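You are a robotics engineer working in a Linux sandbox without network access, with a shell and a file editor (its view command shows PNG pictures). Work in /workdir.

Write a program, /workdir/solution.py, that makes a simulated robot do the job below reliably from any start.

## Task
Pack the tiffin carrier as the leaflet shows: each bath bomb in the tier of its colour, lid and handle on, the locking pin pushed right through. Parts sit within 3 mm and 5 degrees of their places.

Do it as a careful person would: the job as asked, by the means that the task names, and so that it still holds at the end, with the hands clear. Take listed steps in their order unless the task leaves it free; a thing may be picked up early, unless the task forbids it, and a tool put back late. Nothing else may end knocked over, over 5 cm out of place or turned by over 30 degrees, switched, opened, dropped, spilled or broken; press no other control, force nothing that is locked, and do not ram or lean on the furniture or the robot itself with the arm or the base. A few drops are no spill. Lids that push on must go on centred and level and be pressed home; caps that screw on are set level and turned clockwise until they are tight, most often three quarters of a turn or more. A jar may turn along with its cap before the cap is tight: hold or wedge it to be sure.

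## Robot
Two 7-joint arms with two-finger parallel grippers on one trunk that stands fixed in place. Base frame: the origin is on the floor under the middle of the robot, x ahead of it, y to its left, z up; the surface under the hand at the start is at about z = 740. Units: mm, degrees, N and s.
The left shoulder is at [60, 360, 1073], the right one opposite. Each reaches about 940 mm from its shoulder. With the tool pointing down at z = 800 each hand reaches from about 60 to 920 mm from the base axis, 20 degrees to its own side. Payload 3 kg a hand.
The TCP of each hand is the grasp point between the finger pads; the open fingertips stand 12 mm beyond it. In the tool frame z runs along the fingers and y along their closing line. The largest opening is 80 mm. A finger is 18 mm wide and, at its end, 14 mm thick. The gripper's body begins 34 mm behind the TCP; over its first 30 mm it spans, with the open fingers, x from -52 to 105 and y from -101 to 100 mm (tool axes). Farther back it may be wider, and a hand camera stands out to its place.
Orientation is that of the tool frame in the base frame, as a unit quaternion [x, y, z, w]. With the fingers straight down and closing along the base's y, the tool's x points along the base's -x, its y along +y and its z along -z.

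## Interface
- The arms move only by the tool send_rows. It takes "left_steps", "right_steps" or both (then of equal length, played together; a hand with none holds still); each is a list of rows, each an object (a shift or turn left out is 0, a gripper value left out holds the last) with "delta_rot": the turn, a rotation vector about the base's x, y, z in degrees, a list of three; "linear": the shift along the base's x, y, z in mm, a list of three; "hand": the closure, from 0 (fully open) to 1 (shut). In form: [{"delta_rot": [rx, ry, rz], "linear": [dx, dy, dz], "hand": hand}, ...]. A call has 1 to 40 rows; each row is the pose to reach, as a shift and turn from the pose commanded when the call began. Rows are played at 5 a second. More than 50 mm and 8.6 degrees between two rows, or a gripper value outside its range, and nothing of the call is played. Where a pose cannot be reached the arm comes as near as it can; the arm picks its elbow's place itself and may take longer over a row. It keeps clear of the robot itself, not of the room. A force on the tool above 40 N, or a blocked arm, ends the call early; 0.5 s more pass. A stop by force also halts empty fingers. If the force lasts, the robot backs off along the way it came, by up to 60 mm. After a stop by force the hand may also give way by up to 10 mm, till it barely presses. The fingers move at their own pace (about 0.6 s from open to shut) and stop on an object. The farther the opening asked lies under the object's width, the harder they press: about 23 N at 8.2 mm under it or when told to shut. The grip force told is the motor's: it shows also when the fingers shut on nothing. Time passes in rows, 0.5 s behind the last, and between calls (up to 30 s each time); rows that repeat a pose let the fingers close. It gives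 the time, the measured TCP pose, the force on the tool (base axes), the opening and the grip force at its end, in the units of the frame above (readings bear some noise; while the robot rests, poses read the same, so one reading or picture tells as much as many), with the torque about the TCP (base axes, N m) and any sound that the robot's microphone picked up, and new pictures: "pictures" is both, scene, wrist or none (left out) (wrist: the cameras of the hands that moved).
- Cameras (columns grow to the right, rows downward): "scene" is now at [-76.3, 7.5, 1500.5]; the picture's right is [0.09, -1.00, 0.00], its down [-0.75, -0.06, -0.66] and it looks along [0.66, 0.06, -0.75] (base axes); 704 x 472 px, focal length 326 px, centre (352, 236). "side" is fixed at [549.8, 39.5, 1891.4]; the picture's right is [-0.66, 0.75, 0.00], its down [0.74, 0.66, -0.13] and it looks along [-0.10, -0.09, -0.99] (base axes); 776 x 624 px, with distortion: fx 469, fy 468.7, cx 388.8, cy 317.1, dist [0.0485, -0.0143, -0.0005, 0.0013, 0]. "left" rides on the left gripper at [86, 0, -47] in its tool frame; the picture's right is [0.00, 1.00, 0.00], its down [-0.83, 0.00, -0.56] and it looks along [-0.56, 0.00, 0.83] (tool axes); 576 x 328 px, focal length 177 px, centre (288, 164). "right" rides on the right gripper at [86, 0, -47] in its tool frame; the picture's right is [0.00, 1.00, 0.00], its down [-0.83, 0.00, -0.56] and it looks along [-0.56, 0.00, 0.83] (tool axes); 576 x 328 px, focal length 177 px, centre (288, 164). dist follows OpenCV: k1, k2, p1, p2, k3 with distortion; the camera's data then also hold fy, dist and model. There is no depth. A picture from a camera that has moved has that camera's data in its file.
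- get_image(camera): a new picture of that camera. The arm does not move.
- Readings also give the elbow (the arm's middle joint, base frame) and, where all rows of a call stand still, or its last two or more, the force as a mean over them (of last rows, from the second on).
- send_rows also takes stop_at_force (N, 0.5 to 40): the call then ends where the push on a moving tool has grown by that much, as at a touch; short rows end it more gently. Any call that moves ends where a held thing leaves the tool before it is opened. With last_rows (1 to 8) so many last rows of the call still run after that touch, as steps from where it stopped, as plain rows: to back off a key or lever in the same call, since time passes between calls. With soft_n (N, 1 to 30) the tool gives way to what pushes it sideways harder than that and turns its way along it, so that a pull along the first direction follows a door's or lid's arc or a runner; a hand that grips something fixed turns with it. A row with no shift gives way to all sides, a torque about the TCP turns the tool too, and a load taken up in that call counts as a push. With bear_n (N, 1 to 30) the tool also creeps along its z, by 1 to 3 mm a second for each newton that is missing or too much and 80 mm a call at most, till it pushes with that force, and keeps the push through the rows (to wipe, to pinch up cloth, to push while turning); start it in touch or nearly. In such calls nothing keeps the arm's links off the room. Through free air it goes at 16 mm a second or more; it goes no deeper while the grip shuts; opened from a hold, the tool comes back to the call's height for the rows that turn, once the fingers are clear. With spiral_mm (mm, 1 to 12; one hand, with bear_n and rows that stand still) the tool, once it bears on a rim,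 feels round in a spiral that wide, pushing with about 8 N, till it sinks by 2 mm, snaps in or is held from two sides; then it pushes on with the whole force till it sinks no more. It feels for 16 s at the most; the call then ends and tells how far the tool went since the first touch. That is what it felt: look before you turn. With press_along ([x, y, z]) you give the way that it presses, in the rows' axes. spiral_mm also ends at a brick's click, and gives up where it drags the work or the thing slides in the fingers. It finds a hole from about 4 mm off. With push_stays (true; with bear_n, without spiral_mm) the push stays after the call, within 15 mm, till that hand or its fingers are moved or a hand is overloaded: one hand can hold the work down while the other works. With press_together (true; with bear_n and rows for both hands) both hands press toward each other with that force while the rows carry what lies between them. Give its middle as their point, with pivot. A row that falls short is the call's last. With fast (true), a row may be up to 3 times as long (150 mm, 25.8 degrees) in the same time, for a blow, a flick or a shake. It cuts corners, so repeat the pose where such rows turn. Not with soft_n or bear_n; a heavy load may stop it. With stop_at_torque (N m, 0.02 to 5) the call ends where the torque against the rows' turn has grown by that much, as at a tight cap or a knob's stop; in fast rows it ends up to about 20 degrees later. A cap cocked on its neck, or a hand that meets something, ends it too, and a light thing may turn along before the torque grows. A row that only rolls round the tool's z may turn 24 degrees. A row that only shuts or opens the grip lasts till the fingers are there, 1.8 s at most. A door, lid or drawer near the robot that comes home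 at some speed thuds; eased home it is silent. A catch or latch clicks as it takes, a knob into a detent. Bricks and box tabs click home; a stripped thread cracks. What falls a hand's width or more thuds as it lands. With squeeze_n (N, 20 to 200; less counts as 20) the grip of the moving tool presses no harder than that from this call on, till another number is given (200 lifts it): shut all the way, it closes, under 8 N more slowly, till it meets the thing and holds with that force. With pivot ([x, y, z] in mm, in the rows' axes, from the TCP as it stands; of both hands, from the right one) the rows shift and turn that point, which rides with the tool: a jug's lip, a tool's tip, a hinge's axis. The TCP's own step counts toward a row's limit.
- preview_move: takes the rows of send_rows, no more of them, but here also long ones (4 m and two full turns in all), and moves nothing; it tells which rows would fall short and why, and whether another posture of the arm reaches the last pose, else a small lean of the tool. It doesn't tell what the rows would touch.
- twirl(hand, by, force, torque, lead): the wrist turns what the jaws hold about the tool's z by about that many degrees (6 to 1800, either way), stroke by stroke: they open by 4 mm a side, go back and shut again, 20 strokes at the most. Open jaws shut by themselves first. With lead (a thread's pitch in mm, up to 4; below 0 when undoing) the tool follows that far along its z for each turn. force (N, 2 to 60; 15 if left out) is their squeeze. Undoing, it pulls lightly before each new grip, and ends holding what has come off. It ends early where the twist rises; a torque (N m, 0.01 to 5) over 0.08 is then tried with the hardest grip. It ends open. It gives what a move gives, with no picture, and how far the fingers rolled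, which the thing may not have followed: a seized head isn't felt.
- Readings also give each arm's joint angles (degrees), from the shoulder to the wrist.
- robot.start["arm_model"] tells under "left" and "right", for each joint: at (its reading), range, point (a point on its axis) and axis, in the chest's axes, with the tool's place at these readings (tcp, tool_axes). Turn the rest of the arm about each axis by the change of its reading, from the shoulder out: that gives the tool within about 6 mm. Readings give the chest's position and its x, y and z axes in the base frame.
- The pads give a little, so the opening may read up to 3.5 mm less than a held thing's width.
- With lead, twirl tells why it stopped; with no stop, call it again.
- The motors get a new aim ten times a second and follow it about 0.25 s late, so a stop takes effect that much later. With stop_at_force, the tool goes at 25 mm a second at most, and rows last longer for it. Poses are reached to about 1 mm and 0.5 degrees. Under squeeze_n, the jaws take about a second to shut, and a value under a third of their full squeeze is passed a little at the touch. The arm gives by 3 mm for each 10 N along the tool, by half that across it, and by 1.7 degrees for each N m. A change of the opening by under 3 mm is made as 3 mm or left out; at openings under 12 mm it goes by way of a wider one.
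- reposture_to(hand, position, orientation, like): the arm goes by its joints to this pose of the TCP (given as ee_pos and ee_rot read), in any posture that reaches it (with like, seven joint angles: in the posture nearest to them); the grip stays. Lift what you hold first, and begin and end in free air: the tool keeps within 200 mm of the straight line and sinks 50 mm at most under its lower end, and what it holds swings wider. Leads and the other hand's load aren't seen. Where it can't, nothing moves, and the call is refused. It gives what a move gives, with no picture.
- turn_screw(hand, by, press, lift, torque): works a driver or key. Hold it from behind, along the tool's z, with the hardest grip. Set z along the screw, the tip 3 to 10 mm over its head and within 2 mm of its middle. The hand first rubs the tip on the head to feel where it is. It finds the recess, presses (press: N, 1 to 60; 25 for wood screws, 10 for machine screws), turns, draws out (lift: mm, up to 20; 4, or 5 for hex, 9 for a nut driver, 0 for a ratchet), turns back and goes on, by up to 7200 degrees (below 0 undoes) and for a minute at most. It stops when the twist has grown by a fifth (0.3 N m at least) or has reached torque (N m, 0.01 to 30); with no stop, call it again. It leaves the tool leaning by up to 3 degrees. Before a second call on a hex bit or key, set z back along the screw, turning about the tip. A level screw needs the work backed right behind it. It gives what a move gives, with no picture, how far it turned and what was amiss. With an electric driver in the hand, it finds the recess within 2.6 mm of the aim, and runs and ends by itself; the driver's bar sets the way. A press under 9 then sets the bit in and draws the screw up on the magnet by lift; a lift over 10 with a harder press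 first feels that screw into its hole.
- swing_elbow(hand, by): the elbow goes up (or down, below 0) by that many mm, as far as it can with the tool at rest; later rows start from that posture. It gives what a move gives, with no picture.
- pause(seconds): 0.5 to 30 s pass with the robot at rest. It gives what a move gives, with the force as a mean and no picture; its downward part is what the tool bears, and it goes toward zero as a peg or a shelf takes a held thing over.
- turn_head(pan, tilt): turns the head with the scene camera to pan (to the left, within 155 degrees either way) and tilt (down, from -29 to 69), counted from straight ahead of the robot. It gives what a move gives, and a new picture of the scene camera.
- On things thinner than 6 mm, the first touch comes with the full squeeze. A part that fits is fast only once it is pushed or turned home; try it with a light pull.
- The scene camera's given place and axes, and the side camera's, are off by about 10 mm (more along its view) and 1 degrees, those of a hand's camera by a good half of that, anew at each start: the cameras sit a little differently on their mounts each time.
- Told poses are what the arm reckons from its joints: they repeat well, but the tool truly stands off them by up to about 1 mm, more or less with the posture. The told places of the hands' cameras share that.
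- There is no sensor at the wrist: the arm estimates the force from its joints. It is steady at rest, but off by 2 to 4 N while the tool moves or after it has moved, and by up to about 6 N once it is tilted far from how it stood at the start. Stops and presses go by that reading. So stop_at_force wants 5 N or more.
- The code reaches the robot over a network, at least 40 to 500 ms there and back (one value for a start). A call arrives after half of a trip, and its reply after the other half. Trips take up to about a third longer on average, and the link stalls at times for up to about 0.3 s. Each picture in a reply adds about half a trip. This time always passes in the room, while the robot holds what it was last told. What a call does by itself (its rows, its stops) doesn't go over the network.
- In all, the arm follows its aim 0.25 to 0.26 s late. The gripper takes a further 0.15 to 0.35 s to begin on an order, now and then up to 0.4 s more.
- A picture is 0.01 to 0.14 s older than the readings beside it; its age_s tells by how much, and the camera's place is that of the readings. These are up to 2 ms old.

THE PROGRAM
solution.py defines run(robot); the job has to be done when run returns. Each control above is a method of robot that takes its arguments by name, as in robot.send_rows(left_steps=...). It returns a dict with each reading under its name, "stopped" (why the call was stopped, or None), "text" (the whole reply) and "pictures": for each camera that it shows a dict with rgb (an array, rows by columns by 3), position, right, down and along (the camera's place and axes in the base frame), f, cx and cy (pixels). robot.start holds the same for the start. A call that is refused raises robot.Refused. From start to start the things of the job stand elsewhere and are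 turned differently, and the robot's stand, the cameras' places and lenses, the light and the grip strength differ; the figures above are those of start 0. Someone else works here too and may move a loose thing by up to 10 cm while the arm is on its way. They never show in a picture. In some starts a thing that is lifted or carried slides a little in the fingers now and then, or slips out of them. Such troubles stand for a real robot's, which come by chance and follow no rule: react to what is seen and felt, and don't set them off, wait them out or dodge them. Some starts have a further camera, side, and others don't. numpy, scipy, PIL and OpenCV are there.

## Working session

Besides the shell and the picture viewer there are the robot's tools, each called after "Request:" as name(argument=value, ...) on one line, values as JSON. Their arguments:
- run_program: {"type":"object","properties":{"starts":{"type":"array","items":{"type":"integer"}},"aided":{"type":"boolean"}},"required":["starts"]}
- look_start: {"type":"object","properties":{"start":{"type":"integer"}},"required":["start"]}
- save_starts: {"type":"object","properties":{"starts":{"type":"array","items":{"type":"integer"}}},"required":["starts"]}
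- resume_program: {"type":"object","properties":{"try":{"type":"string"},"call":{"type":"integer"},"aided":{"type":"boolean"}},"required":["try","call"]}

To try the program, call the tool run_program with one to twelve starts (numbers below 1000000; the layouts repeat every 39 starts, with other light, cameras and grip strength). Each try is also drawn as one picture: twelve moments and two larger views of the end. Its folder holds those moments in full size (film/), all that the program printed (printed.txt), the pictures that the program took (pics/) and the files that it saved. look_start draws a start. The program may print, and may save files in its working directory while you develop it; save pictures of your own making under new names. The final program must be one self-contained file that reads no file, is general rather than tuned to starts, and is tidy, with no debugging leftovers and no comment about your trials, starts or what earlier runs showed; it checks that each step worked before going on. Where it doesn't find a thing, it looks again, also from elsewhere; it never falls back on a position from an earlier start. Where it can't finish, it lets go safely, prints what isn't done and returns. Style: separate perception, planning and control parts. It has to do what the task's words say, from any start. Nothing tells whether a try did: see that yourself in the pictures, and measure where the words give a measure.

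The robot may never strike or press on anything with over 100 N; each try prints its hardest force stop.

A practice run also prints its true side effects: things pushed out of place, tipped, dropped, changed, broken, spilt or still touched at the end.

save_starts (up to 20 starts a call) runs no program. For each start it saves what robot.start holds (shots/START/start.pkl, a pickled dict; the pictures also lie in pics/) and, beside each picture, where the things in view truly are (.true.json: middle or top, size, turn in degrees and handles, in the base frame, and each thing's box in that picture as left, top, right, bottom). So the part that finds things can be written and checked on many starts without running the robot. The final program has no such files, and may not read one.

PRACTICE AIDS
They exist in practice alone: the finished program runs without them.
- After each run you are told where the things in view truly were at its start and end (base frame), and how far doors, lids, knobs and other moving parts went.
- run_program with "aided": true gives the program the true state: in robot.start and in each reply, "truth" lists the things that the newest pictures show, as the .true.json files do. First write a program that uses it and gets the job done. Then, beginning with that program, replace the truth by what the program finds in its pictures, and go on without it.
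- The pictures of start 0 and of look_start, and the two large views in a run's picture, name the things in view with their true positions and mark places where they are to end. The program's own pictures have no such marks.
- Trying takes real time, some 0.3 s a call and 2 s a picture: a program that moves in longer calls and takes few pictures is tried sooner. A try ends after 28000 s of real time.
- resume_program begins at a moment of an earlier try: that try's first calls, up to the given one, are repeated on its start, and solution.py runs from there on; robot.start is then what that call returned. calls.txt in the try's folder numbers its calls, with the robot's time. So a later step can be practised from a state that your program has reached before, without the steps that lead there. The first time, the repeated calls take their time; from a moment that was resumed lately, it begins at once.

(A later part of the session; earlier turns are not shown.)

```bash
cd /workdir && cat src/a_geometry.py src/b_models.py
```

```text
"""Packs a tiffin carrier with two arms and their hand cameras.

Sections: geometry, models of the parts, perception, planning, control, and the job itself.
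Units are mm, degrees and N. A pose is a 4 x 4 matrix.
"""
import itertools
from collections import Counter, namedtuple
from contextlib import suppress
from functools import cached_property, lru_cache, partial

import cv2
import numpy as np
from numpy.linalg import inv, norm
from scipy.ndimage import median_filter
from scipy.spatial import ConvexHull, KDTree
from scipy.spatial.transform import Rotation

# ======================================================================================
# Geometry
# ======================================================================================

X, Y, Z = np.eye(3)


def unit(v):
    v = np.asarray(v, float)
    return v / np.maximum(norm(v, axis=-1, keepdims=True), 1e-12)


def pose(position=(0, 0, 0), rotation=np.eye(3)):
    result = np.eye(4)
    result[:3, :3], result[:3, 3] = rotation, position
    return result


def shift(x=0.0, y=0.0, z=0.0):
    return pose((x, y, z))


def spin(axis, degrees=1.0):
    return pose(rotation=Rotation.from_rotvec(np.asarray(axis, float) * degrees, degrees=True).as_matrix())


def carry(frame, points):
    return np.asarray(points, float) @ frame[:3, :3].T + frame[:3, 3]


def difference(target, source):
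    """The shift and the rotation vector that lead from one pose to another, as six numbers."""
    turn = Rotation.from_matrix(target[:3, :3] @ source[:3, :3].T).as_rotvec(degrees=True)
    return np.r_[target[:3, 3] - source[:3, 3], turn]


def moved(source, step):
    return pose(source[:3, 3] + step[:3], spin(step[3:])[:3, :3] @ source[:3, :3])


def bearing(direction):
    return np.degrees(np.arctan2(direction[1], direction[0]))


def angle_between(a, b):
    return np.degrees(np.arccos(np.clip(unit(a) @ unit(b), -1, 1)))


def wrap(degrees, period=360.0):
    return (degrees + period / 2) % period - period / 2


def box(xs, ys, zs):
    return np.array(list(itertools.product(xs, ys, zs)), float)


def rod(start, end, radius, end_radius=None):
    """The corners of a cylinder or a cone's frustum."""
    start, end = np.array(start, float), np.array(end, float)
    along = unit(end - start)
    across = unit(np.cross(along, Y if abs(along[1]) < 0.9 else X))
    sides = 48 if radius > 15 else 20
    angles = np.arange(sides)[:, None] * 2 * np.pi / sides
    ring = (np.cos(angles) * across + np.sin(angles) * np.cross(along, across)) * (1 + 3.3 / sides ** 2)
    return np.vstack([start + ring * radius, end + ring * (radius if end_radius is None else end_radius)])


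class Solid:
    """A convex body of one material, from which a convex hollow may be taken away."""

    def __init__(self, material, corners, hollow=None):
        self.material = material
        self.hull = ConvexHull(corners)
        self.corners = self.hull.points
        self.planes = np.unique(self.hull.equations.round(5), axis=0)
        self.hollow = None if hollow is None else Solid(material, hollow)
        self.centre = (self.corners.min(0) + self.corners.max(0)) / 2
        self.radius = norm(self.corners - self.centre, axis=1).max()

    def at(self, frame):
        return Solid(self.material, carry(frame, self.corners), self.hollow and carry(frame, self.hollow.corners))

    @cached_property
    def edges(self):
        """The edges in short pieces: each piece's two ends and the normals of its two faces."""
        hull, found = self.hull, []
        for face, neighbours in enumerate(hull.neighbors):
            for k, other in enumerate(neighbours):
                first, second = hull.equations[face, :3], hull.equations[other, :3]
                if other > face and first @ second < 0.9999:
                    start, end = self.corners[np.delete(hull.simplices[face], k)]
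                    stops = np.linspace(start, end, int(norm(end - start) / 15) + 2)
                    found += [[a, b, first, second] for a, b in zip(stops, stops[1:])]
        return np.array(found).transpose(1, 0, 2)

    @cached_property
    def skin(self):
        """Points spread over the convex surface, and the normals there."""
        spacing = 3.0 if self.radius < 120 else 8.0
        points, normals = [], []
        for triangle, plane in zip(self.corners[self.hull.simplices], self.hull.equations):
            n = int(norm(triangle - np.roll(triangle, 1, 0), axis=1).max() / spacing) + 1
            i, j = np.triu_indices(n + 1)
            points.append(np.column_stack([i, j - i, n - j]) @ triangle / n)
            normals.append(np.tile(plane[:3], (len(i), 1)))
        points, normals = np.vstack(points), np.vstack(normals)
        _, first = np.unique(np.round(points / spacing), axis=0, return_index=True)
        return points[first], normals[first]

    @cached_property
    def surface(self):
        """Points spread over the real surface, the hollow's included."""
        points = np.vstack([self.skin[0], self.corners] + ([self.hollow.skin[0]] if self.hollow else []))
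        return points[self.distance(points) < 0.05]

    def distance(self, points):
        """Signed distance to the surface; off the corners it is somewhat too small."""
        outer = (points @ self.planes[:, :3].T + self.planes[:, 3]).max(-1)
        return outer if self.hollow is None else np.maximum(outer, -self.hollow.distance(points))

    def span(self, eye, rays):
        slope = rays @ self.planes[:, :3].T
        reach = -(self.planes[:, :3] @ eye + self.planes[:, 3]) / np.where(slope == 0, 1e-12, slope)
        return np.where(slope < 0, reach, -np.inf).max(1), np.where(slope < 0, np.inf, reach).min(1)

    def first_hit(self, eye, rays):
        """How far each unit ray from the eye runs before it meets the solid."""
        result = np.full(len(rays), np.inf)
        to_centre = self.centre - eye
        near = np.flatnonzero(to_centre @ to_centre - (rays @ to_centre) ** 2 < self.radius ** 2)
        if len(near):
            enter, leave = self.span(eye, rays[near])
            if self.hollow:
                hollow_enter, hollow_leave = self.hollow.span(eye, rays[near])
                enter = np.where((hollow_enter <= enter) & (enter < hollow_leave), hollow_leave, enter)
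            result[near] = np.where((enter < leave) & (enter > 0), enter, np.inf)
        return result

    def outline(self, eye, focal):
        """Points on the contour as the eye sees it, about three pixels apart, with tangents and outward normals."""
        start, end, first, second = self.edges
        sight = eye - start
        seen = ((sight * first).sum(1) > 0) != ((sight * second).sum(1) > 0)
        start, along, outward, sight = start[seen], (end - start)[seen], unit(first + second)[seen], sight[seen]
        pixels = norm(np.cross(along, unit(sight)), axis=1) * focal / norm(sight + along / -2, axis=1)
        counts = np.diff(np.round(np.cumsum(np.r_[0, np.minimum(pixels / 3, 60)]))).astype(int)
        edge = np.repeat(np.arange(len(counts)), counts)
        fraction = (np.arange(len(edge)) - (np.cumsum(counts) - counts)[edge] + 0.5) / counts[edge]
        return start[edge] + along[edge] * fraction[:, None], unit(along[edge]), outward[edge]



# ======================================================================================
# Models of the parts and of the hands
# ======================================================================================

TABLE = 740.0
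COLOURS = ("green", "yellow", "pink", "blue")  # the leaflet's order, from the bottom up
HANDS = ("left", "right")
DOWN = spin(Y, 180)  # the tool, pointing straight down
FINGER_REACH = 12.0  # of the fingertips beyond the TCP
CAMERA = shift(86, 0, -47) @ spin(Y, -34)  # on the tool; it looks along its z

# Heights above each part's own underside.
TIER_FLOOR, TIER_RIM, TIER_FOOT, LUG_BOTTOM = 7.0, 38.0, 4.0, 22.5
FRAME_RIM, HANDLE_SEAT, UPRIGHT_HOLE, UPRIGHT_TOP = 9.8, 164.5, 176.2, 187.7
GRIP_AXIS, BOMB_TOP, REST_BOARD = 67.3, 22.0, 8.0
# The handle's half length, and the pin, whose origin is where its head meets its shaft.
SOCKET_FACE, SHAFT = 53.0, 119.3

ROUND, TWOFOLD = [spin(Z, yaw) for yaw in range(0, 360, 20)], [spin(Z, 0), spin(Z, 180)]

Grasp = namedtuple("Grasp", "tool width opening release cost hug", defaults=(0,))
Grasp.__doc__ = """The tool's pose on a part, the part's width there, the opening before, the widening after, a handicap,
and a step along the closing line by which one finger hugs the part for the last stretch of its way."""
HUG_DEPTH = 14.0  # that stretch
BOMB_GRIP, TIER_ROOM = 16.0, 9.5  # how far down a bath bomb the fingers reach: in the open, and inside a tier


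class Thing:
    """A rigid thing. Its pose is told in its parent: the base frame (None), a hand (its name) or another thing."""

    def __init__(self, name, solids, stances=(np.eye(4),), perches=(), twins=(np.eye(4),), grasps=(), tight_grasps=()):
        self.name, self.solids = name, solids
        self.grasps, self.tight_grasps = grasps, tight_grasps or grasps  # on the table, and in or on another part
        self.stances, self.perches = stances, perches  # its poses over a point of the table: on it, and on the rest
        self.twins = twins  # turns that leave it looking the same
        self.pose = self.parent = None
        self.gripped = np.eye(4)  # its pose in the hand when it was taken, or after it last slid

    def __repr__(self):
        return self.name

    @property
    def lineage(self):
        """The thing itself, what it rests on or hangs in, and so on outward."""
        return [self] + (self.parent.lineage if isinstance(self.parent, Thing) else [self.parent])

    @property
    def known(self):
        return all(thing.pose is not None for thing in self.lineage[:-1])

    @property
    def holder(self):
        return self.lineage[-1]

    def parent_pose(self, tools):
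        if isinstance(self.parent, Thing):
            return self.parent.placed(tools)
        return np.eye(4) if self.parent is None else tools[self.parent]

    def placed(self, tools):
        """Its pose in the base frame, with the hands at the given poses."""
        return self.parent_pose(tools) @ self.pose

    @cached_property
    def corners(self):
        return np.vstack([solid.corners for solid in self.solids])

    @cached_property
    def cloud(self):
        return np.vstack([solid.surface for solid in self.solids])


def mirrored(material, corners, axes="x"):
    """The solid and its mirror images across the named axes."""
    signs = [(1, -1) if axis in axes else (1,) for axis in "xyz"]
    return [Solid(material, corners * sign) for sign in itertools.product(*signs)]


def disc(bottom, top, radius, top_radius=None):
    return rod(Z * bottom, Z * top, radius, top_radius)


def from_above(point, yaw=0, tilt=0):
    """The tool at a point, turned about the vertical, and tilted about its closing line toward its camera."""
    return pose(point) @ spin(Z, yaw) @ spin(Y, -tilt) @ DOWN


def make_bomb(colour):
    grasps = [Grasp(from_above(Z * (BOMB_TOP - BOMB_GRIP), yaw, tilt) @ shift(z=-FINGER_REACH), 47.5, 62, 3.1, abs(tilt))
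              for yaw in range(0, 360, 20) for tilt in (0, -20, 20)]
    # Inside a tier the fingers have room only across the tier's middle. The bomb's x points away from there.
    tight = [Grasp(from_above((-aside, 0, BOMB_TOP - TIER_ROOM + 1 + FINGER_REACH), yaw), 47.5, 51.4, 3.1, 0)
             for aside in (0, 2, 4, 6, 8, 10, 12, 14.5) for yaw in (0, 180)]
    solids = [Solid(colour, disc(0, 20.5, 24.6, 23.3))]
    return Thing(f"{colour} bath bomb", solids, twins=ROUND, grasps=grasps, tight_grasps=tight)


def make_tier(colour):
    cup = Solid(colour, disc(TIER_FOOT, TIER_RIM, 44), hollow=disc(TIER_FLOOR, 60, 40.8))
    lug = np.vstack([box((42.6, 54), (7.8, 11.1), (LUG_BOTTOM + 4, 34)), box((42.6, 54), (10.7, 11.1), (LUG_BOTTOM,))])
    # The wall is pinched between the lugs. The inner finger hugs it to get past the bath bomb.
    wall = (0, 42.0, TIER_RIM - 6 - HUG_DEPTH + FINGER_REACH)
    grasps = [Grasp(spin(Z, side + aside) @ from_above(wall, yaw), 3.5, 13, 9, abs(aside), hug)
              for side in (0, 180) for aside in (0, -25, 25, -50, 50) for yaw, hug in ((0, 5.8), (180, -5.8))]
    solids = [cup, Solid(colour, disc(0, TIER_FOOT, 39.5)), *mirrored("brass", lug, "xy")]
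    return Thing(f"{colour} tier", solids, twins=TWOFOLD, grasps=grasps)


def make_frame():
    base = Solid("brass", disc(0, FRAME_RIM, 44), hollow=disc(4, 20, 40.8))
    upright = np.vstack([box((45.8, 49.2), (-6.6, 6.6), (0, 182)), box((46, 49), (-3.8, 3.8), (UPRIGHT_TOP,))])
    return Thing("frame", [base, *mirrored("brass", upright)], twins=TWOFOLD)


def make_lid():
    dome = Solid("white", np.vstack([disc(TIER_FOOT, 6.7, 44), disc(6.7, 14, 30, 12)]))
    solids = [dome, Solid("white", disc(0, TIER_FOOT, 39.5)), Solid("brass", disc(14, 28, 10))]
    grasps = [Grasp(from_above(Z * (27.5 + abs(tilt) / 10), yaw, tilt), 19, 36, 10, abs(tilt) / 4)
              for yaw in range(0, 360, 20) for tilt in (0, -20, 20)]
    return Thing("lid", solids, twins=ROUND, grasps=grasps)


def make_handle():
    solids = [Solid("grip", rod((-27.5, 0, GRIP_AXIS), (27.5, 0, GRIP_AXIS), 7.7))]
    solids += mirrored("brass", box((42, SOCKET_FACE), (-10.4, 10.4), (0, 27.1)))
    bend = [(32 + 15.5 * np.cos(a), 0, GRIP_AXIS - 15.5 * (1 - np.sin(a))) for a in np.radians([0, 30, 60, 90])]
    bow = [(47.5, 0, 27.1), *bend, (26.5, 0, GRIP_AXIS)]
    for start, end in zip(bow, bow[1:]):
        solids += mirrored("brass", rod(start, end, 2.8))
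    grasps = [Grasp(from_above(Z * (GRIP_AXIS - 3), yaw, tilt), 14.5, 36, 12, abs(tilt) / 20)
              for yaw in (0, 180) for tilt in (0, -15, 15, -30, 30)]
    # A handle that lies on its side is taken slantwise by a socket, so that the same grip can set it upright.
    grasps += [Grasp(from_above((end * 47.5, side * 7, 19), 90 * facing, -side * facing * tilt), 10.5, 24, 8, 4)
               for end, side, facing in itertools.product((1, -1), repeat=3) for tilt in (30, 40, 50, 60, 70, 90)]
    stances = [np.eye(4), shift(z=10.4) @ spin(X, 92.5)]
    return Thing("handle", solids, stances, [shift(z=REST_BOARD)], TWOFOLD, grasps)


def make_pin():
    solids = [Solid("red", rod(X * -19.5, X * 0, 6.9)), Solid("steel", rod(X * 0, X * (SHAFT - 5), 2.3)),
              Solid("steel", rod(X * (SHAFT - 5), X * SHAFT, 2.3, 0.8))]
    # The hand leans back, clear of the handle, with its fingers behind the head's face.
    grasps = []
    for lift, tilt, extra in itertools.product((0, 3, 9.8), (40, 45, 50, 55, 60), (0, 3)):
        back = extra + 1 + FINGER_REACH * np.sin(np.radians(tilt)) + 9 * np.cos(np.radians(tilt))
        if back < 21:
            handicap = lift / 4 + abs(40 - tilt) / 10 + extra
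            grasps.append(Grasp(from_above((-back, 0, lift), 180, -tilt), 13.5, 26, 10, handicap))
    # Where its head is boxed in, it is first shifted by its shaft.
    grasps += [Grasp(from_above((x, 0, 7.3 + x * 0.04), yaw), 4.3, 16, 9, 3 + x / 25) for x in (20, 45, 70) for yaw in (0, 180)]
    rolls = [spin(X, roll) for roll in (0, -15, 15, -30, 30, -45, 45)]
    return Thing("locking pin", solids, [shift(z=6.6) @ spin(Y, 2.2)], [shift(z=22.1)], rolls, grasps)


def make_rest():
    blocks = [box((x - 4, x + 4), (-33, -13), (REST_BOARD, 24)) for x in (-30, 45)]
    board = box((-65, 65), (-37.5, 37.5), (0, REST_BOARD))
    return Thing("handle rest", [Solid("wood", corners) for corners in (board, *blocks)])


def make_leaflet():
    sheet = np.vstack([box((-210, 210), (0, 4), (0,)), box((-210, 210), (152, 156), (266,))])
    return Thing("leaflet", [Solid("paper", sheet)])


@lru_cache(None)
def fingers(opening):
    tip = box((-9, 9), (0, 13.2), (-7, FINGER_REACH))
    root = np.vstack([box((-9, 9), (0, 14), (-7,)), box((-10.5, 10.5), (0, 26.5), (-36, -20))])
    return [solid for corners in (tip, root) for solid in mirrored("hand", corners + Y * opening / 2, "y")]


PALM = [Solid("hand", corners) for corners in (
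    np.vstack([box((-18, 18), (-103, 103), (-34,)), box((-31, 31), (-103, 103), (-100, -92))]),  # body
    box((-52, -20), (-16, 16), (-85, -45)),  # connector
    np.vstack([box((74, 93), (-14, 14), (-48,)), box((74, 108), (-14, 14), (-83, -66))]),  # camera
    np.vstack([box((25,), (-10, 10), (-108, -85)), box((85,), (-10, 10), (-85, -62))]),  # its stalk
    np.vstack([disc(-160, -100, 45), box((-30, 30), (-97, 60), (-150, -112))]),  # flange
    disc(-295, -160, 46))]  # wrist


def hand_solids(opening):
    return fingers(round(opening)) + PALM
```

```bash
cd /workdir && cat src/c_perception.py src/c_scene.py | head -c 29500
```

```text
# ======================================================================================
# Perception
# ======================================================================================

# Each material's hues, as (log red/green, log green/blue) less the table's own.
PALETTE = {
    "table": [(0.0, 0.0)],
    "green": [(-0.91, 0.13), (-0.68, 0.0)],
    "blue": [(-0.72, -0.66), (-0.55, -0.53)],
    "pink": [(0.5, -0.55), (0.25, -0.46)],
    "brass": [(-0.1, 0.46), (0.15, 0.5), (-0.05, 0.8)],
    "red": [(0.75, -0.45), (1.0, -0.4)],
    "grip": [(0.2, -0.12), (0.35, -0.1)],
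    "white": [(-0.26, -0.23)],
    "wood": [(-0.03, 0.17)],
}
LOOKS_LIKE = {"yellow": "brass", "steel": "white", "paper": "white"}
CONFUSED_WITH = {"pink": ("red",), "brass": ("wood",)}


def sample(image, pixels, border=0.0):
    """The image's values at pixel positions of any shape, interpolated."""
    flat = pixels.reshape(-1, 2).astype(np.float32)
    width = 1024
    grid = np.zeros(((len(flat) // width + 1) * width, 2), np.float32)
    grid[:len(flat)] = flat
    values = cv2.remap(image, grid.reshape(-1, width, 2), None, cv2.INTER_LINEAR, borderValue=(border,) * 3)
    return values.reshape((-1,) + image.shape[2:])[:len(flat)].reshape(pixels.shape[:-1] + image.shape[2:])


class Eye:
    """What is known of one hand's camera: how it really sits on its mount, and how it shows the table's colour."""

    def __init__(self):
        self.correction = np.eye(4)
        self.table_hues = []


class View:
    """One picture of a hand's camera, with the state of both hands at that moment."""

    def __init__(self, picture, eye, hand, tools, openings):
        axes = np.column_stack([picture["right"], picture["down"], picture["along"]])
        self.told = pose(picture["position"], Rotation.from_matrix(axes).as_matrix())
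        self.focal, self.middle = picture["f"], np.array([picture["cx"], picture["cy"]]) - 0.5
        self.rgb = np.asarray(picture["rgb"], np.float32)
        self.eye, self.hand, self.tools, self.openings = eye, hand, tools, openings
        self.arm_error, self.maps = np.zeros(6), {}
        logs = np.log(cv2.GaussianBlur(self.rgb, (0, 0), 0.7) + 4)
        self.hue = logs[..., :2] - logs[..., 1:]
        if len(eye.table_hues) < 6:
            brown = self.hue[(np.abs(self.hue - (0.36, 0.32)) < 0.22).all(-1)]
            if len(brown) > 0.15 * self.hue[..., 0].size:
                eye.table_hues.append(np.median(brown, 0))

    @property
    def camera(self):
        return self.told @ self.eye.correction

    def nudge(self, step):
        """Corrects the told pose of the hand that took the picture."""
        motion = moved(self.told, step) @ inv(self.told)
        self.told, self.tools[self.hand] = motion @ self.told, motion @ self.tools[self.hand]
        self.arm_error = self.arm_error + step

    def place(self, thing):
        return thing.placed(self.tools)

    def project(self, points):
        return self.pixels(carry(inv(self.camera), points))

    def pixels(self, local):
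        pixels = local[..., :2] / np.maximum(local[..., 2:], 1.0) * self.focal + self.middle
        return np.where(local[..., 2:] > 10, pixels, -1e3)

    def rays(self, pixels):
        flat = np.column_stack([(pixels - self.middle) / self.focal, np.ones(len(pixels))])
        return unit(flat @ self.camera[:3, :3].T)

    @cached_property
    def open_sight(self):
        """1 where the picture isn't covered by the camera's own hand."""
        mask = np.ones(self.rgb.shape[:2], np.float32)
        for solid in fingers(round(self.openings[self.hand])):
            outline = cv2.convexHull(self.project(carry(self.tools[self.hand], solid.corners)).astype(np.int32))
            cv2.fillConvexPoly(mask, outline, 0.0)
        mask[-16:] = 0
        return cv2.erode(mask, np.ones((5, 5)), borderValue=0)

    @cached_property
    def palette_gaps(self):
        hue = self.hue - np.median(self.eye.table_hues or [(0.3, 0.32)], 0).astype(np.float32)
        red, blue = cv2.split(hue)
        return {name: np.minimum.reduce([cv2.magnitude(red - a, blue - b) for a, b in hues])
                for name, hues in PALETTE.items()}

    def material(self, name):
        """How much each pixel looks like the material, from 0 to 1."""
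        name = LOOKS_LIKE.get(name, name)
        if name not in self.maps:
            ignored = {name, *CONFUSED_WITH.get(name, ())}
            rival = np.minimum.reduce([gap for other, gap in self.palette_gaps.items() if other not in ignored])
            self.maps[name] = np.clip(0.5 + (rival - self.palette_gaps[name]) / 0.2, 0, 1) * self.open_sight
        return self.maps[name]

    def trace(self, pixels, things):
        """The range and the material of what the models put at each pixel."""
        rays, eye = self.rays(pixels), self.camera[:3, 3]
        ranges, materials = np.full(len(rays), np.inf), np.full(len(rays), "", "U8")
        bodies = [(thing.solids, self.place(thing)) for thing in things]
        bodies += [(hand_solids(self.openings[hand]), tool) for hand, tool in self.tools.items() if hand != self.hand]
        for solids, frame in bodies:
            local_eye, local_rays = carry(inv(frame), eye), rays @ frame[:3, :3]
            for solid in solids:
                hits = solid.first_hit(local_eye, local_rays)
                materials[hits < ranges] = LOOKS_LIKE.get(solid.material, solid.material)
                ranges = np.minimum(ranges, hits)
        return ranges, materials


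class Contour:
    """The stretches of a thing's outline that one view should show against some other material."""

    def __init__(self, view, thing, things):
        self.view, self.thing = view, thing
        frame, camera = view.place(thing), view.camera
        pieces = [solid.outline(carry(inv(frame), camera[:3, 3]), view.focal) for solid in thing.solids]
        local, tangents, outward = (np.vstack(part) for part in zip(*pieces))
        materials = np.repeat([LOOKS_LIKE.get(s.material, s.material) for s in thing.solids], [len(p[0]) for p in pieces])
        points = carry(frame, local)
        pixels = view.project(points)
        along = unit(view.project(carry(frame, local + 0.1 * tangents)) - pixels)
        normals = along[:, ::-1] * (1, -1)
        normals *= np.sign(((view.project(carry(frame, local + 0.1 * outward)) - pixels) * normals).sum(1))[:, None]
        keep = np.flatnonzero(sample(view.open_sight, pixels) > 0.99) if len(pixels) else []
        if len(keep):
            own_range = norm(points[keep] - camera[:3, 3], axis=1)
            probes = np.vstack([pixels[keep] + reach * normals[keep] for reach in (-0.4, 1.0, 2.5)])
            ranges, seen = (v.reshape(3, -1) for v in view.trace(probes, things))
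            in_front = ranges < own_range - 4
            visible = (seen[0] == materials[keep]) & ~(in_front[0] & in_front[1])
            keep = keep[visible & (seen[1:] != materials[keep]).all(0) & ~in_front[1:].any(0)]
        self.local, self.normals, self.materials = local[keep], normals[keep], materials[keep]

    def __len__(self):
        return len(self.local)

    def contrast(self, pixels, reach):
        """How much more the inner side of each outline point looks like its material than the outer side."""
        result = np.zeros(pixels.shape[:-1], np.float32)
        for name in np.unique(self.materials):
            mine, image = self.materials == name, self.view.material(name)
            at, step = pixels[..., mine, :], self.normals[mine] * reach
            result[..., mine] = sample(image, at - step) - sample(image, at + step)
        return result

    def measure(self, reach):
        """Looks across the outline for the picture's edge. Gives its offset in pixels, and a weight."""
        pixels = self.view.project(carry(self.view.place(self.thing), self.local))
        steps = np.arange(-reach - 1.5, reach + 1.6, 0.5)
        line = pixels[:, None] + steps[:, None] * self.normals[:, None]
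        sideways = self.normals[:, None, ::-1] * (1, -1)
        colours = sum(sample(self.view.rgb, line + k * sideways) for k in (-1, 0, 1)) / 3
        slopes = (colours[:, 4:] + colours[:, 3:-1] - colours[:, 1:-3] - colours[:, :-4]) / 2
        slopes /= colours.mean(1, keepdims=True) + 12
        shade = slopes.mean(-1)
        strength = np.sqrt(((slopes - shade[..., None]) ** 2).sum(-1) + (0.5 * shade) ** 2)
        likeness = self.contrast(line[:, 2:-2].transpose(1, 0, 2), 1.5).T
        left, peak, right = strength[:, :-2], strength[:, 1:-1], strength[:, 2:]
        weights = (peak >= left) * (peak > right) * np.clip(peak / 0.08, 0, 1) * np.clip(likeness[:, 1:-1] * 2, 0, 1)
        best = (weights * np.sqrt(peak) / (1 + (steps[3:-3] / reach) ** 2)).argmax(1)
        left, peak, right, weights = (v[np.arange(len(best)), best] for v in (left, peak, right, weights))
        fine = np.clip(0.25 * (right - left) / np.maximum(2 * peak - left - right, 1e-6), -0.25, 0.25)
        return steps[3:-3][best] + fine, weights

    def gradients(self):
        """The outline points in the base frame, and the pixels that each moves outward per mm along the base's axes."""
        camera = self.view.camera
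        points = carry(self.view.place(self.thing), self.local)
        local = carry(inv(camera), points)
        depth_part = -(self.normals * local[:, :2]).sum(1) / local[:, 2]
        return points, (np.column_stack([self.normals, depth_part]) * self.view.focal / local[:, 2:]) @ camera[:3, :3].T


def levers(points, gradients, frame, origin):
    """Pixels per mm and per degree of a motion about the origin, in the axes of the frame."""
    turning = np.radians(np.cross(points - origin, gradients))
    return np.hstack([gradients @ frame[:3, :3], turning @ frame[:3, :3]])


# How far a fit may move a thing, in mm and degrees along and about its parent's axes.
STANDING = np.array([4, 4, 0.05, 0.02, 0.02, 4])
LOOSE = np.array([3, 3, 3, 3, 3, 3])
GRIPPED = np.array([1.2, 1.5, 2.5, 2, 3, 1.5])
# The share of a thing's outline that has to lie on edges of the picture: anywhere, and where it is expected.
SEEN, FAINT = 0.45, 0.33
LEAST_OUTLINE = 20  # with fewer points of its outline in view, a thing counts as out of sight


class Scene:
    """All things of the job, and the means to find them and to measure their poses in pictures."""

    def __init__(self):
        self.frame, self.lid, self.handle, self.pin = make_frame(), make_lid(), make_handle(), make_pin()
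        self.rest, self.leaflet = make_rest(), make_leaflet()
        self.tiers, self.bombs = [make_tier(c) for c in COLOURS], [make_bomb(c) for c in COLOURS]
        self.parts = [*self.tiers, *self.bombs, self.lid, self.frame, self.handle, self.pin]
        self.things = [*self.parts, self.rest, self.leaflet]

    def known(self):
        return [thing for thing in self.things if thing.known]

    def members(self, thing):
        """The thing and all that it carries."""
        return [member for member in self.known() if thing in member.lineage]

    def held(self):
        return next((part for part in self.parts if part.parent in HANDS), None)

    def slack(self, thing, views):
        """Height and lean are left to a fit only where they are open, and on the table only with several pictures."""
        if thing is self.pin and all(view.hand == thing.parent for view in views):
            return GRIPPED * (1, 1, 0.4, 1, 0.1, 1)  # its own hand's camera sees it edge on
        if thing.parent in HANDS:
            return GRIPPED
        return LOOSE if thing.parent is self.frame or (thing.perches and len(views) > 2) else STANDING

    def fit(self, views, things, reaches=(4, 2.5, 1.5), calibrate=False):
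        """Moves the things till their outlines lie on the pictures' edges; with calibrate the cameras' mounts, too.

        Every picture but the last is allowed a small error of its arm's pose."""
        eyes = list({view.eye for view in views}) if calibrate else []
        slots = {item: 6 * k + np.arange(6) for k, item in enumerate([*things, *eyes, *views])}
        spreads = [self.slack(thing, views) for thing in things] + [np.repeat((6.0, 0.7), 3)] * len(eyes)
        total = np.zeros(6 * len(slots))
        for view in views:
            doubt = 1 if calibrate else 0.001 if view is views[-1] else 1 if view.hand == views[-1].hand else 3
            spreads.append(np.repeat((0.35, 0.05), 3) * doubt)
            total[slots[view]] = view.arm_error
        stiffness = np.concatenate(spreads) ** -2.0
        for thing in things:
            if thing.parent in HANDS:
                total[slots[thing]] = difference(thing.pose @ inv(thing.gripped), np.eye(4))
        members = [member for member in self.known() if any(thing in member.lineage for thing in things)]
        for reach in reaches:
            contours = [Contour(view, member, self.known()) for view in views for member in members]
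            terms = [self.linearised(contour, reach, slots) for contour in contours if len(contour) >= 5]
            step = np.zeros_like(total)
            for tolerance in (reach, reach / 2, reach / 3, reach / 4):
                matrix, pull = np.diag(stiffness), -stiffness * total
                for columns, slopes, offsets, weights in terms:
                    weights = weights / (1 + ((offsets - slopes @ step[columns]) / tolerance) ** 2) / 0.8 ** 2
                    # An outline that is half a pixel too wide or too narrow all round says little about the range.
                    weighted = (slopes - weights @ slopes / (weights.sum() + 0.5 ** -2)) * weights[:, None]
                    matrix[np.ix_(columns, columns)] += weighted.T @ slopes
                    pull[columns] += weighted.T @ offsets
                step = np.linalg.solve(matrix, pull)
            for thing in things:
                pivot = np.eye(4) if thing.parent in HANDS else thing.pose
                thing.pose = moved(pivot, step[slots[thing]]) @ inv(pivot) @ thing.pose
                if self.slack(thing, views) is STANDING and not thing.perches:
                    height = TABLE if thing.parent is None else TIER_FLOOR
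                    thing.pose = shift(*thing.pose[:2, 3], height) @ spin(Z, bearing(thing.pose[:, 0]))
            for eye in eyes:
                eye.correction = moved(eye.correction, step[slots[eye]])
            for view in views:
                view.nudge(step[slots[view]])
            total += step

    @staticmethod
    def linearised(contour, reach, slots):
        """A contour's offsets from the picture's edges, and how they change with the unknowns that bear on them."""
        view = contour.view
        points, gradients = contour.gradients()
        blocks = {}
        for thing in filter(slots.__contains__, contour.thing.lineage):
            parent = thing.parent_pose(view.tools)
            blocks[thing] = levers(points, gradients, parent, (parent if thing.parent in HANDS else view.place(thing))[:3, 3])
        if view.eye in slots:
            blocks[view.eye] = -levers(points, gradients, view.told, view.camera[:3, 3])
        if contour.thing.holder != view.hand:
            blocks[view] = -levers(points, gradients, np.eye(4), view.camera[:3, 3])
        return np.concatenate([slots[item] for item in blocks]), np.hstack(list(blocks.values())), *contour.measure(reach)

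    def support(self, views, thing, tolerance=1.5):
        """The share of the visible outline of a thing and its load that lies on edges, and that outline's length."""
        hits = length = 0
        for view, member in itertools.product(views, self.members(thing)):
            contour = Contour(view, member, self.known())
            if len(contour):
                offsets, weights = contour.measure(max(2, tolerance))
                hits, length = hits + ((np.abs(offsets) < tolerance) & (weights > 0.25)).sum(), length + len(contour)
        return hits / (length + 5), length

    def likeness(self, thing):
        """The thing with its load as one body, whose topmost member comes first."""
        members = self.members(thing)
        if len(members) <= 1:
            return thing
        tools = dict.fromkeys(HANDS, np.eye(4))
        frames = {member: inv(thing.placed(tools)) @ member.placed(tools) for member in members}
        members.sort(key=lambda member: -carry(frames[member], member.solids[0].centre)[2])
        solids = [solid.at(frames[member]) for member in members if member not in self.bombs for solid in member.solids]
        return Thing(thing.name, solids, twins=thing.twins)

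    def adopt(self, views, thing, matches):
        """Fits the thing from the likeliest of some (score, pose). Leaves it at the best, and gives its support."""
        matches, best = sorted(matches, key=lambda match: -match[0])[:3], (0.0, 0.0, None)
        for score, thing.pose in matches:
            if score > 0.6 * matches[0][0]:
                self.fit(views, [thing], (6, 4, 2.5))
                if thing in self.tiers and thing.parent is None:
                    thing.pose = thing.pose @ spin(Z, lug_bearing(views, thing))
                    self.fit(views, [thing], (2,))
                share, length = self.support(views, thing, 2)
                share *= length >= LEAST_OUTLINE and not (thing in self.bombs and self.on_tier(views, thing))
                best = max(best, (share * score, share, thing.pose), key=lambda match: match[0])
        thing.pose = best[2]
        return best[1]

    def on_tier(self, views, bomb):
        """Whether a bath bomb was fitted to the table where the pictures show a tier, which looks much the same."""
        return bomb.parent is None and any(
            norm((tier.pose - bomb.pose)[:2, 3]) < 60 and self.support(views, tier, 3)[0] >= SEEN
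            for tier in self.tiers if tier.known and tier.parent is None)

    def find(self, views, thing, around=None, radius=150, least=SEEN):
        """Seeks a thing on the table, everywhere or near a point. Where it isn't found, the old belief stays."""
        before, body = (thing.parent, thing.pose), self.likeness(thing)
        thing.parent = None
        matches = [climb(views, body, start, scatter_on_table) for start in sightings(views, body, around, radius)]
        if self.adopt(views, thing, matches) >= least:
            return True
        thing.parent, thing.pose = before
        return False

    def track(self, views, thing, drag=0):
        """Measures a thing that should be close to where it is believed, and gives its support and its outline's length.

        It may also have been dragged a part of the given way, or have slid down in the fingers; a tier on the table may
        have its lugs elsewhere. A fit from such a start has to be clearly the better one."""
        before, best = (thing.pose, thing.gripped), (-1,)
        if thing.parent in HANDS:
            drag = views[-1].tools[thing.parent][2, :3] * -14
        trials = [(np.eye(4), (2.5, 1.5), 1.1), (np.eye(4), (6, 4, 2.5, 1.5), 1)]
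        if norm(drag) > 5:
            trials += [(pose(drag * part), (4, 2.5, 1.5), 1) for part in (0.25, 0.5, 0.75, 1)]
        if thing in self.tiers and thing.parent is None:
            trials.append((thing.pose @ spin(Z, lug_bearing(views, thing)) @ inv(thing.pose), (4, 2.5, 1.5), 1))
        for motion, reaches, favour in trials:
            thing.pose, thing.gripped = (motion @ start for start in before)
            self.fit(views, [thing], reaches)
            share, length = self.support(views, thing)
            best = max(best, (favour * share * (length + 5), share, length, thing.pose, thing.gripped), key=lambda t: t[0])
            if share > 0.85 and length > 60:
                break
        _, share, length, *fitted = best
        thing.pose, thing.gripped = fitted if share >= FAINT and length >= LEAST_OUTLINE else before
        return share, length

    def empty_tiers(self, view):
        """Yields the tiers on the table that are believed empty and that the picture shows from close above."""
        for tier in self.tiers:
            if self.members(tier) == [tier] and tier.parent is None:
                sight = view.camera[:3, 3] - tier.pose[:3, 3]
                if norm(sight) < 330 and angle_between(sight, Z) < 45 and self.track([view], tier)[0] >= SEEN:
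                    yield tier

    def find_in_tier(self, view, bomb, tier):
        """Seeks a bath bomb in a tier. Either face shows as a disc of its colour, and in its own tier as a brighter one."""
        cell, others = 0.5, [thing for thing in self.known() if thing is not bomb]
        grid = np.mgrid[-50:50:cell, -50:50:cell].transpose(1, 2, 0)
        points = carry(view.place(tier), np.dstack([grid, np.full(grid.shape[:2], TIER_FLOOR + BOMB_TOP - 1)]))
        pixels, ranges = view.project(points), norm(points - view.camera[:3, 3], axis=-1)[::4, ::4]
        clear = view.trace(pixels[::4, ::4].reshape(-1, 2), others)[0].reshape(ranges.shape) > ranges
        clear = cv2.erode(np.kron(clear, np.ones((4, 4))) * sample(view.open_sight, pixels), np.ones((9, 9)))

        def mean(values, inner, outer):
            radii = norm(np.mgrid[-60:61, -60:61], axis=0) * cell
            ring = ((radii >= inner) & (radii < outer)).astype(float)
            return cv2.filter2D(values * clear, -1, ring) / (cv2.filter2D(clear, -1, ring) + 1e-6)

        colour = bomb.solids[0].material
        brightness = np.log(sample(view.rgb, pixels).max(-1) + 10)
        signal = brightness if colour == tier.solids[0].material else sample(view.material(colour), pixels)
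        score = np.maximum(*(mean(signal, edge - 2.5, edge) - mean(signal, edge, edge + 2.5) for edge in (23.5, 25)))
        best = np.unravel_index((score * (norm(grid, axis=-1) < 18)).argmax(), score.shape)
        found = score[best] > 0.28
        if found:
            bomb.parent, bomb.pose = tier, shift(*grid[best], TIER_FLOOR) @ spin(Z, bearing(grid[best]))
        return found

    def find_in_hand(self, views, part):
        """Seeks a part that may have slid or turned between the fingers."""
        before, body = part.pose, self.likeness(part)
        body.parent = part.parent
        score, part.gripped = climb(views, body, before, scatter_in_grip)
        found = self.adopt(views, part, [(score, part.gripped)]) >= SEEN
        part.pose = part.gripped = part.pose if found else before
        return found


@lru_cache(32)
def probes(thing):
    """For each material of a thing, points just inside and well outside its edges, with weights of either sign."""
    groups, rng = {}, np.random.default_rng(0)
    for solid in thing.solids:
        start, end, first, second = solid.edges
        pick = rng.choice(len(start), 200, p=norm(end - start, axis=1) / norm(end - start, axis=1).sum())
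        middle, outward = (start + end)[pick] / 2, unit(first + second)[pick]
        depth = np.clip(0.25 * solid.radius, 5, 25)
        inner = middle - outward * min(0.4 * thickness(solid), depth)
        outer = middle + outward * depth
        free = np.min([part.distance(outer) for part in thing.solids if part.material == solid.material], 0) > depth / 2
        count = int(np.clip(solid.radius * 1.2, 8, 70))
        groups.setdefault(solid.material, []).append(np.stack([inner[free][:count], outer[free][:count]], 1))
    pairs = {material: np.vstack(group) for material, group in groups.items()}
    shares = unit([len(pair) ** 0.25 for pair in pairs.values()]) ** 2
    return [(material, pair.reshape(-1, 3), np.tile((1, -1), len(pair)) * share / len(pair))
            for (material, pair), share in zip(pairs.items(), shares)]


def thickness(solid):
    return np.ptp(solid.corners @ solid.planes[:, :3].T, axis=0).min()


def resemblance(views, thing, poses):
    """For each pose, how much more the thing's inside than its surroundings look like its materials."""
    total = np.zeros(len(poses))
    for view in views:
        frames = (inv(view.camera) @ thing.parent_pose(view.tools) @ poses).astype(np.float32)
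        for material, points, weights in probes(thing):
            local = points.astype(np.float32) @ frames[:, :3, :3].transpose(0, 2, 1) + frames[:, None, :3, 3]
            total += sample(view.material(material), view.pixels(local)) @ weights
    return total


def sightings(views, thing, around, radius):
    """Yields a pose for each spot of the table over which the pictures show the thing's main material."""
    mark, cell = thing.solids[0], 5.0
    grid = np.mgrid[150:1150:cell, -650:750:cell].transpose(1, 2, 0)
    for stance in (*thing.stances, *thing.perches):
        centre = carry(stance, mark.centre)
        points = np.dstack([grid, np.full(grid.shape[:2], TABLE + centre[2])])
        pixels = [view.project(points) for view in views]
        votes = sum(sample(view.material(mark.material), at) for view, at in zip(views, pixels))
        votes /= sum(sample(view.open_sight, at) for view, at in zip(views, pixels)) + 0.5
        size = 0.5 * mark.radius / cell
        votes = cv2.GaussianBlur(votes, (0, 0), size) - cv2.GaussianBlur(votes, (0, 0), 2 * size)
        if around is not None:
            votes[norm(grid - around[:2], axis=-1) > radius] = 0
        peaks = (votes == cv2.dilate(votes, np.ones((7, 7)))) & (votes > max(0.3 * votes.max(), 0.01))
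        for spot in grid[peaks][np.argsort(-votes[peaks])[:4]]:
            yield shift(*(spot - centre[:2]), TABLE) @ stance


def scatter_on_table(thing, poses, scale, rng):
    """The poses, shifted and turned at random about the thing's main solid."""
    mark, count = thing.solids[0], len(poses)
    yaws = np.where(rng.random(count) < scale, rng.uniform(0, 360, count), rng.normal(0, 10 * scale, count))
    centres = poses[:, :3] @ (*mark.centre, 1)
    centres[:, :2] += rng.normal(0, scale * (4 + 0.15 * mark.radius), (count, 2))
    poses[:, :3, :3] = Rotation.from_rotvec(np.outer(yaws, Z), degrees=True).as_matrix() @ poses[:, :3, :3]
    poses[:, :3, 3] = centres - poses[:, :3, :3] @ mark.centre
    return poses


def scatter_in_grip(thing, poses, scale, rng):
    """The poses, slid and turned at random in the plane of the finger pads."""
    steps = rng.normal(0, scale, (len(poses), 6)) * (5, 0.5, 5, 2, 12, 2)
    poses[:, :3] = Rotation.from_rotvec(steps[:, 3:], degrees=True).as_matrix() @ poses[:, :3]
    poses[:, :3, 3] += steps[:, :3]
    return poses


def climb(views, thing, start, scatter):
    """A random search from a pose toward more resemblance. Gives the best score and its pose."""
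    rng, poses = np.random.default_rng(0), start[None]
    for scale in (1, 0.7, 0.5, 0.3, 0.15):
        parents = poses[rng.integers(len(poses), size=100 if thing.twins is ROUND else 240)]
        trials = np.vstack([poses, scatter(thing, parents, scale, rng)])
        scores = resemblance(views, thing, trials)
        poses = trials[np.argsort(-scores)[:8]]
    return scores.max(), poses[0]


def lug_bearing(views, tier):
    """How far the tier's lugs stand turned from where they are believed. They show as pairs of specks around it."""
    angles, body, total = np.radians(np.arange(0, 360, 2)), Solid("", disc(0, TIER_RIM + 1, 45.5)), np.zeros(180)
    rings = np.array([np.column_stack([radius * np.cos(angles), radius * np.sin(angles), np.full(180, height)])
                      for radius in (48, 50, 52) for height in (28, 32)])
    for view in views:
        frame = view.place(tier)
        eye, pixels = carry(inv(frame), view.camera[:3, 3]), view.project(carry(frame, rings))
        clear = np.isinf(body.first_hit(eye, unit(rings.reshape(-1, 3) - eye))).reshape(-1, 180)
        clear &= sample(view.open_sight, pixels) > 0.99
        logs = np.log(sample(view.rgb, pixels) + 8)
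        specks = np.minimum(norm(logs - median_filter(logs, (1, 21, 1), mode="wrap"), axis=-1), 0.5) * clear
        total += (specks - clear * specks.sum() / max(clear.sum(), 1)).mean(0) * min(1, 200 / norm(eye)) ** 2
    total = total[:90] + total[90:]
    return wrap(2.0 * (sum(np.roll(total, step) for step in (-6, -5, 5, 6)) - total).argmax(), 180)
```

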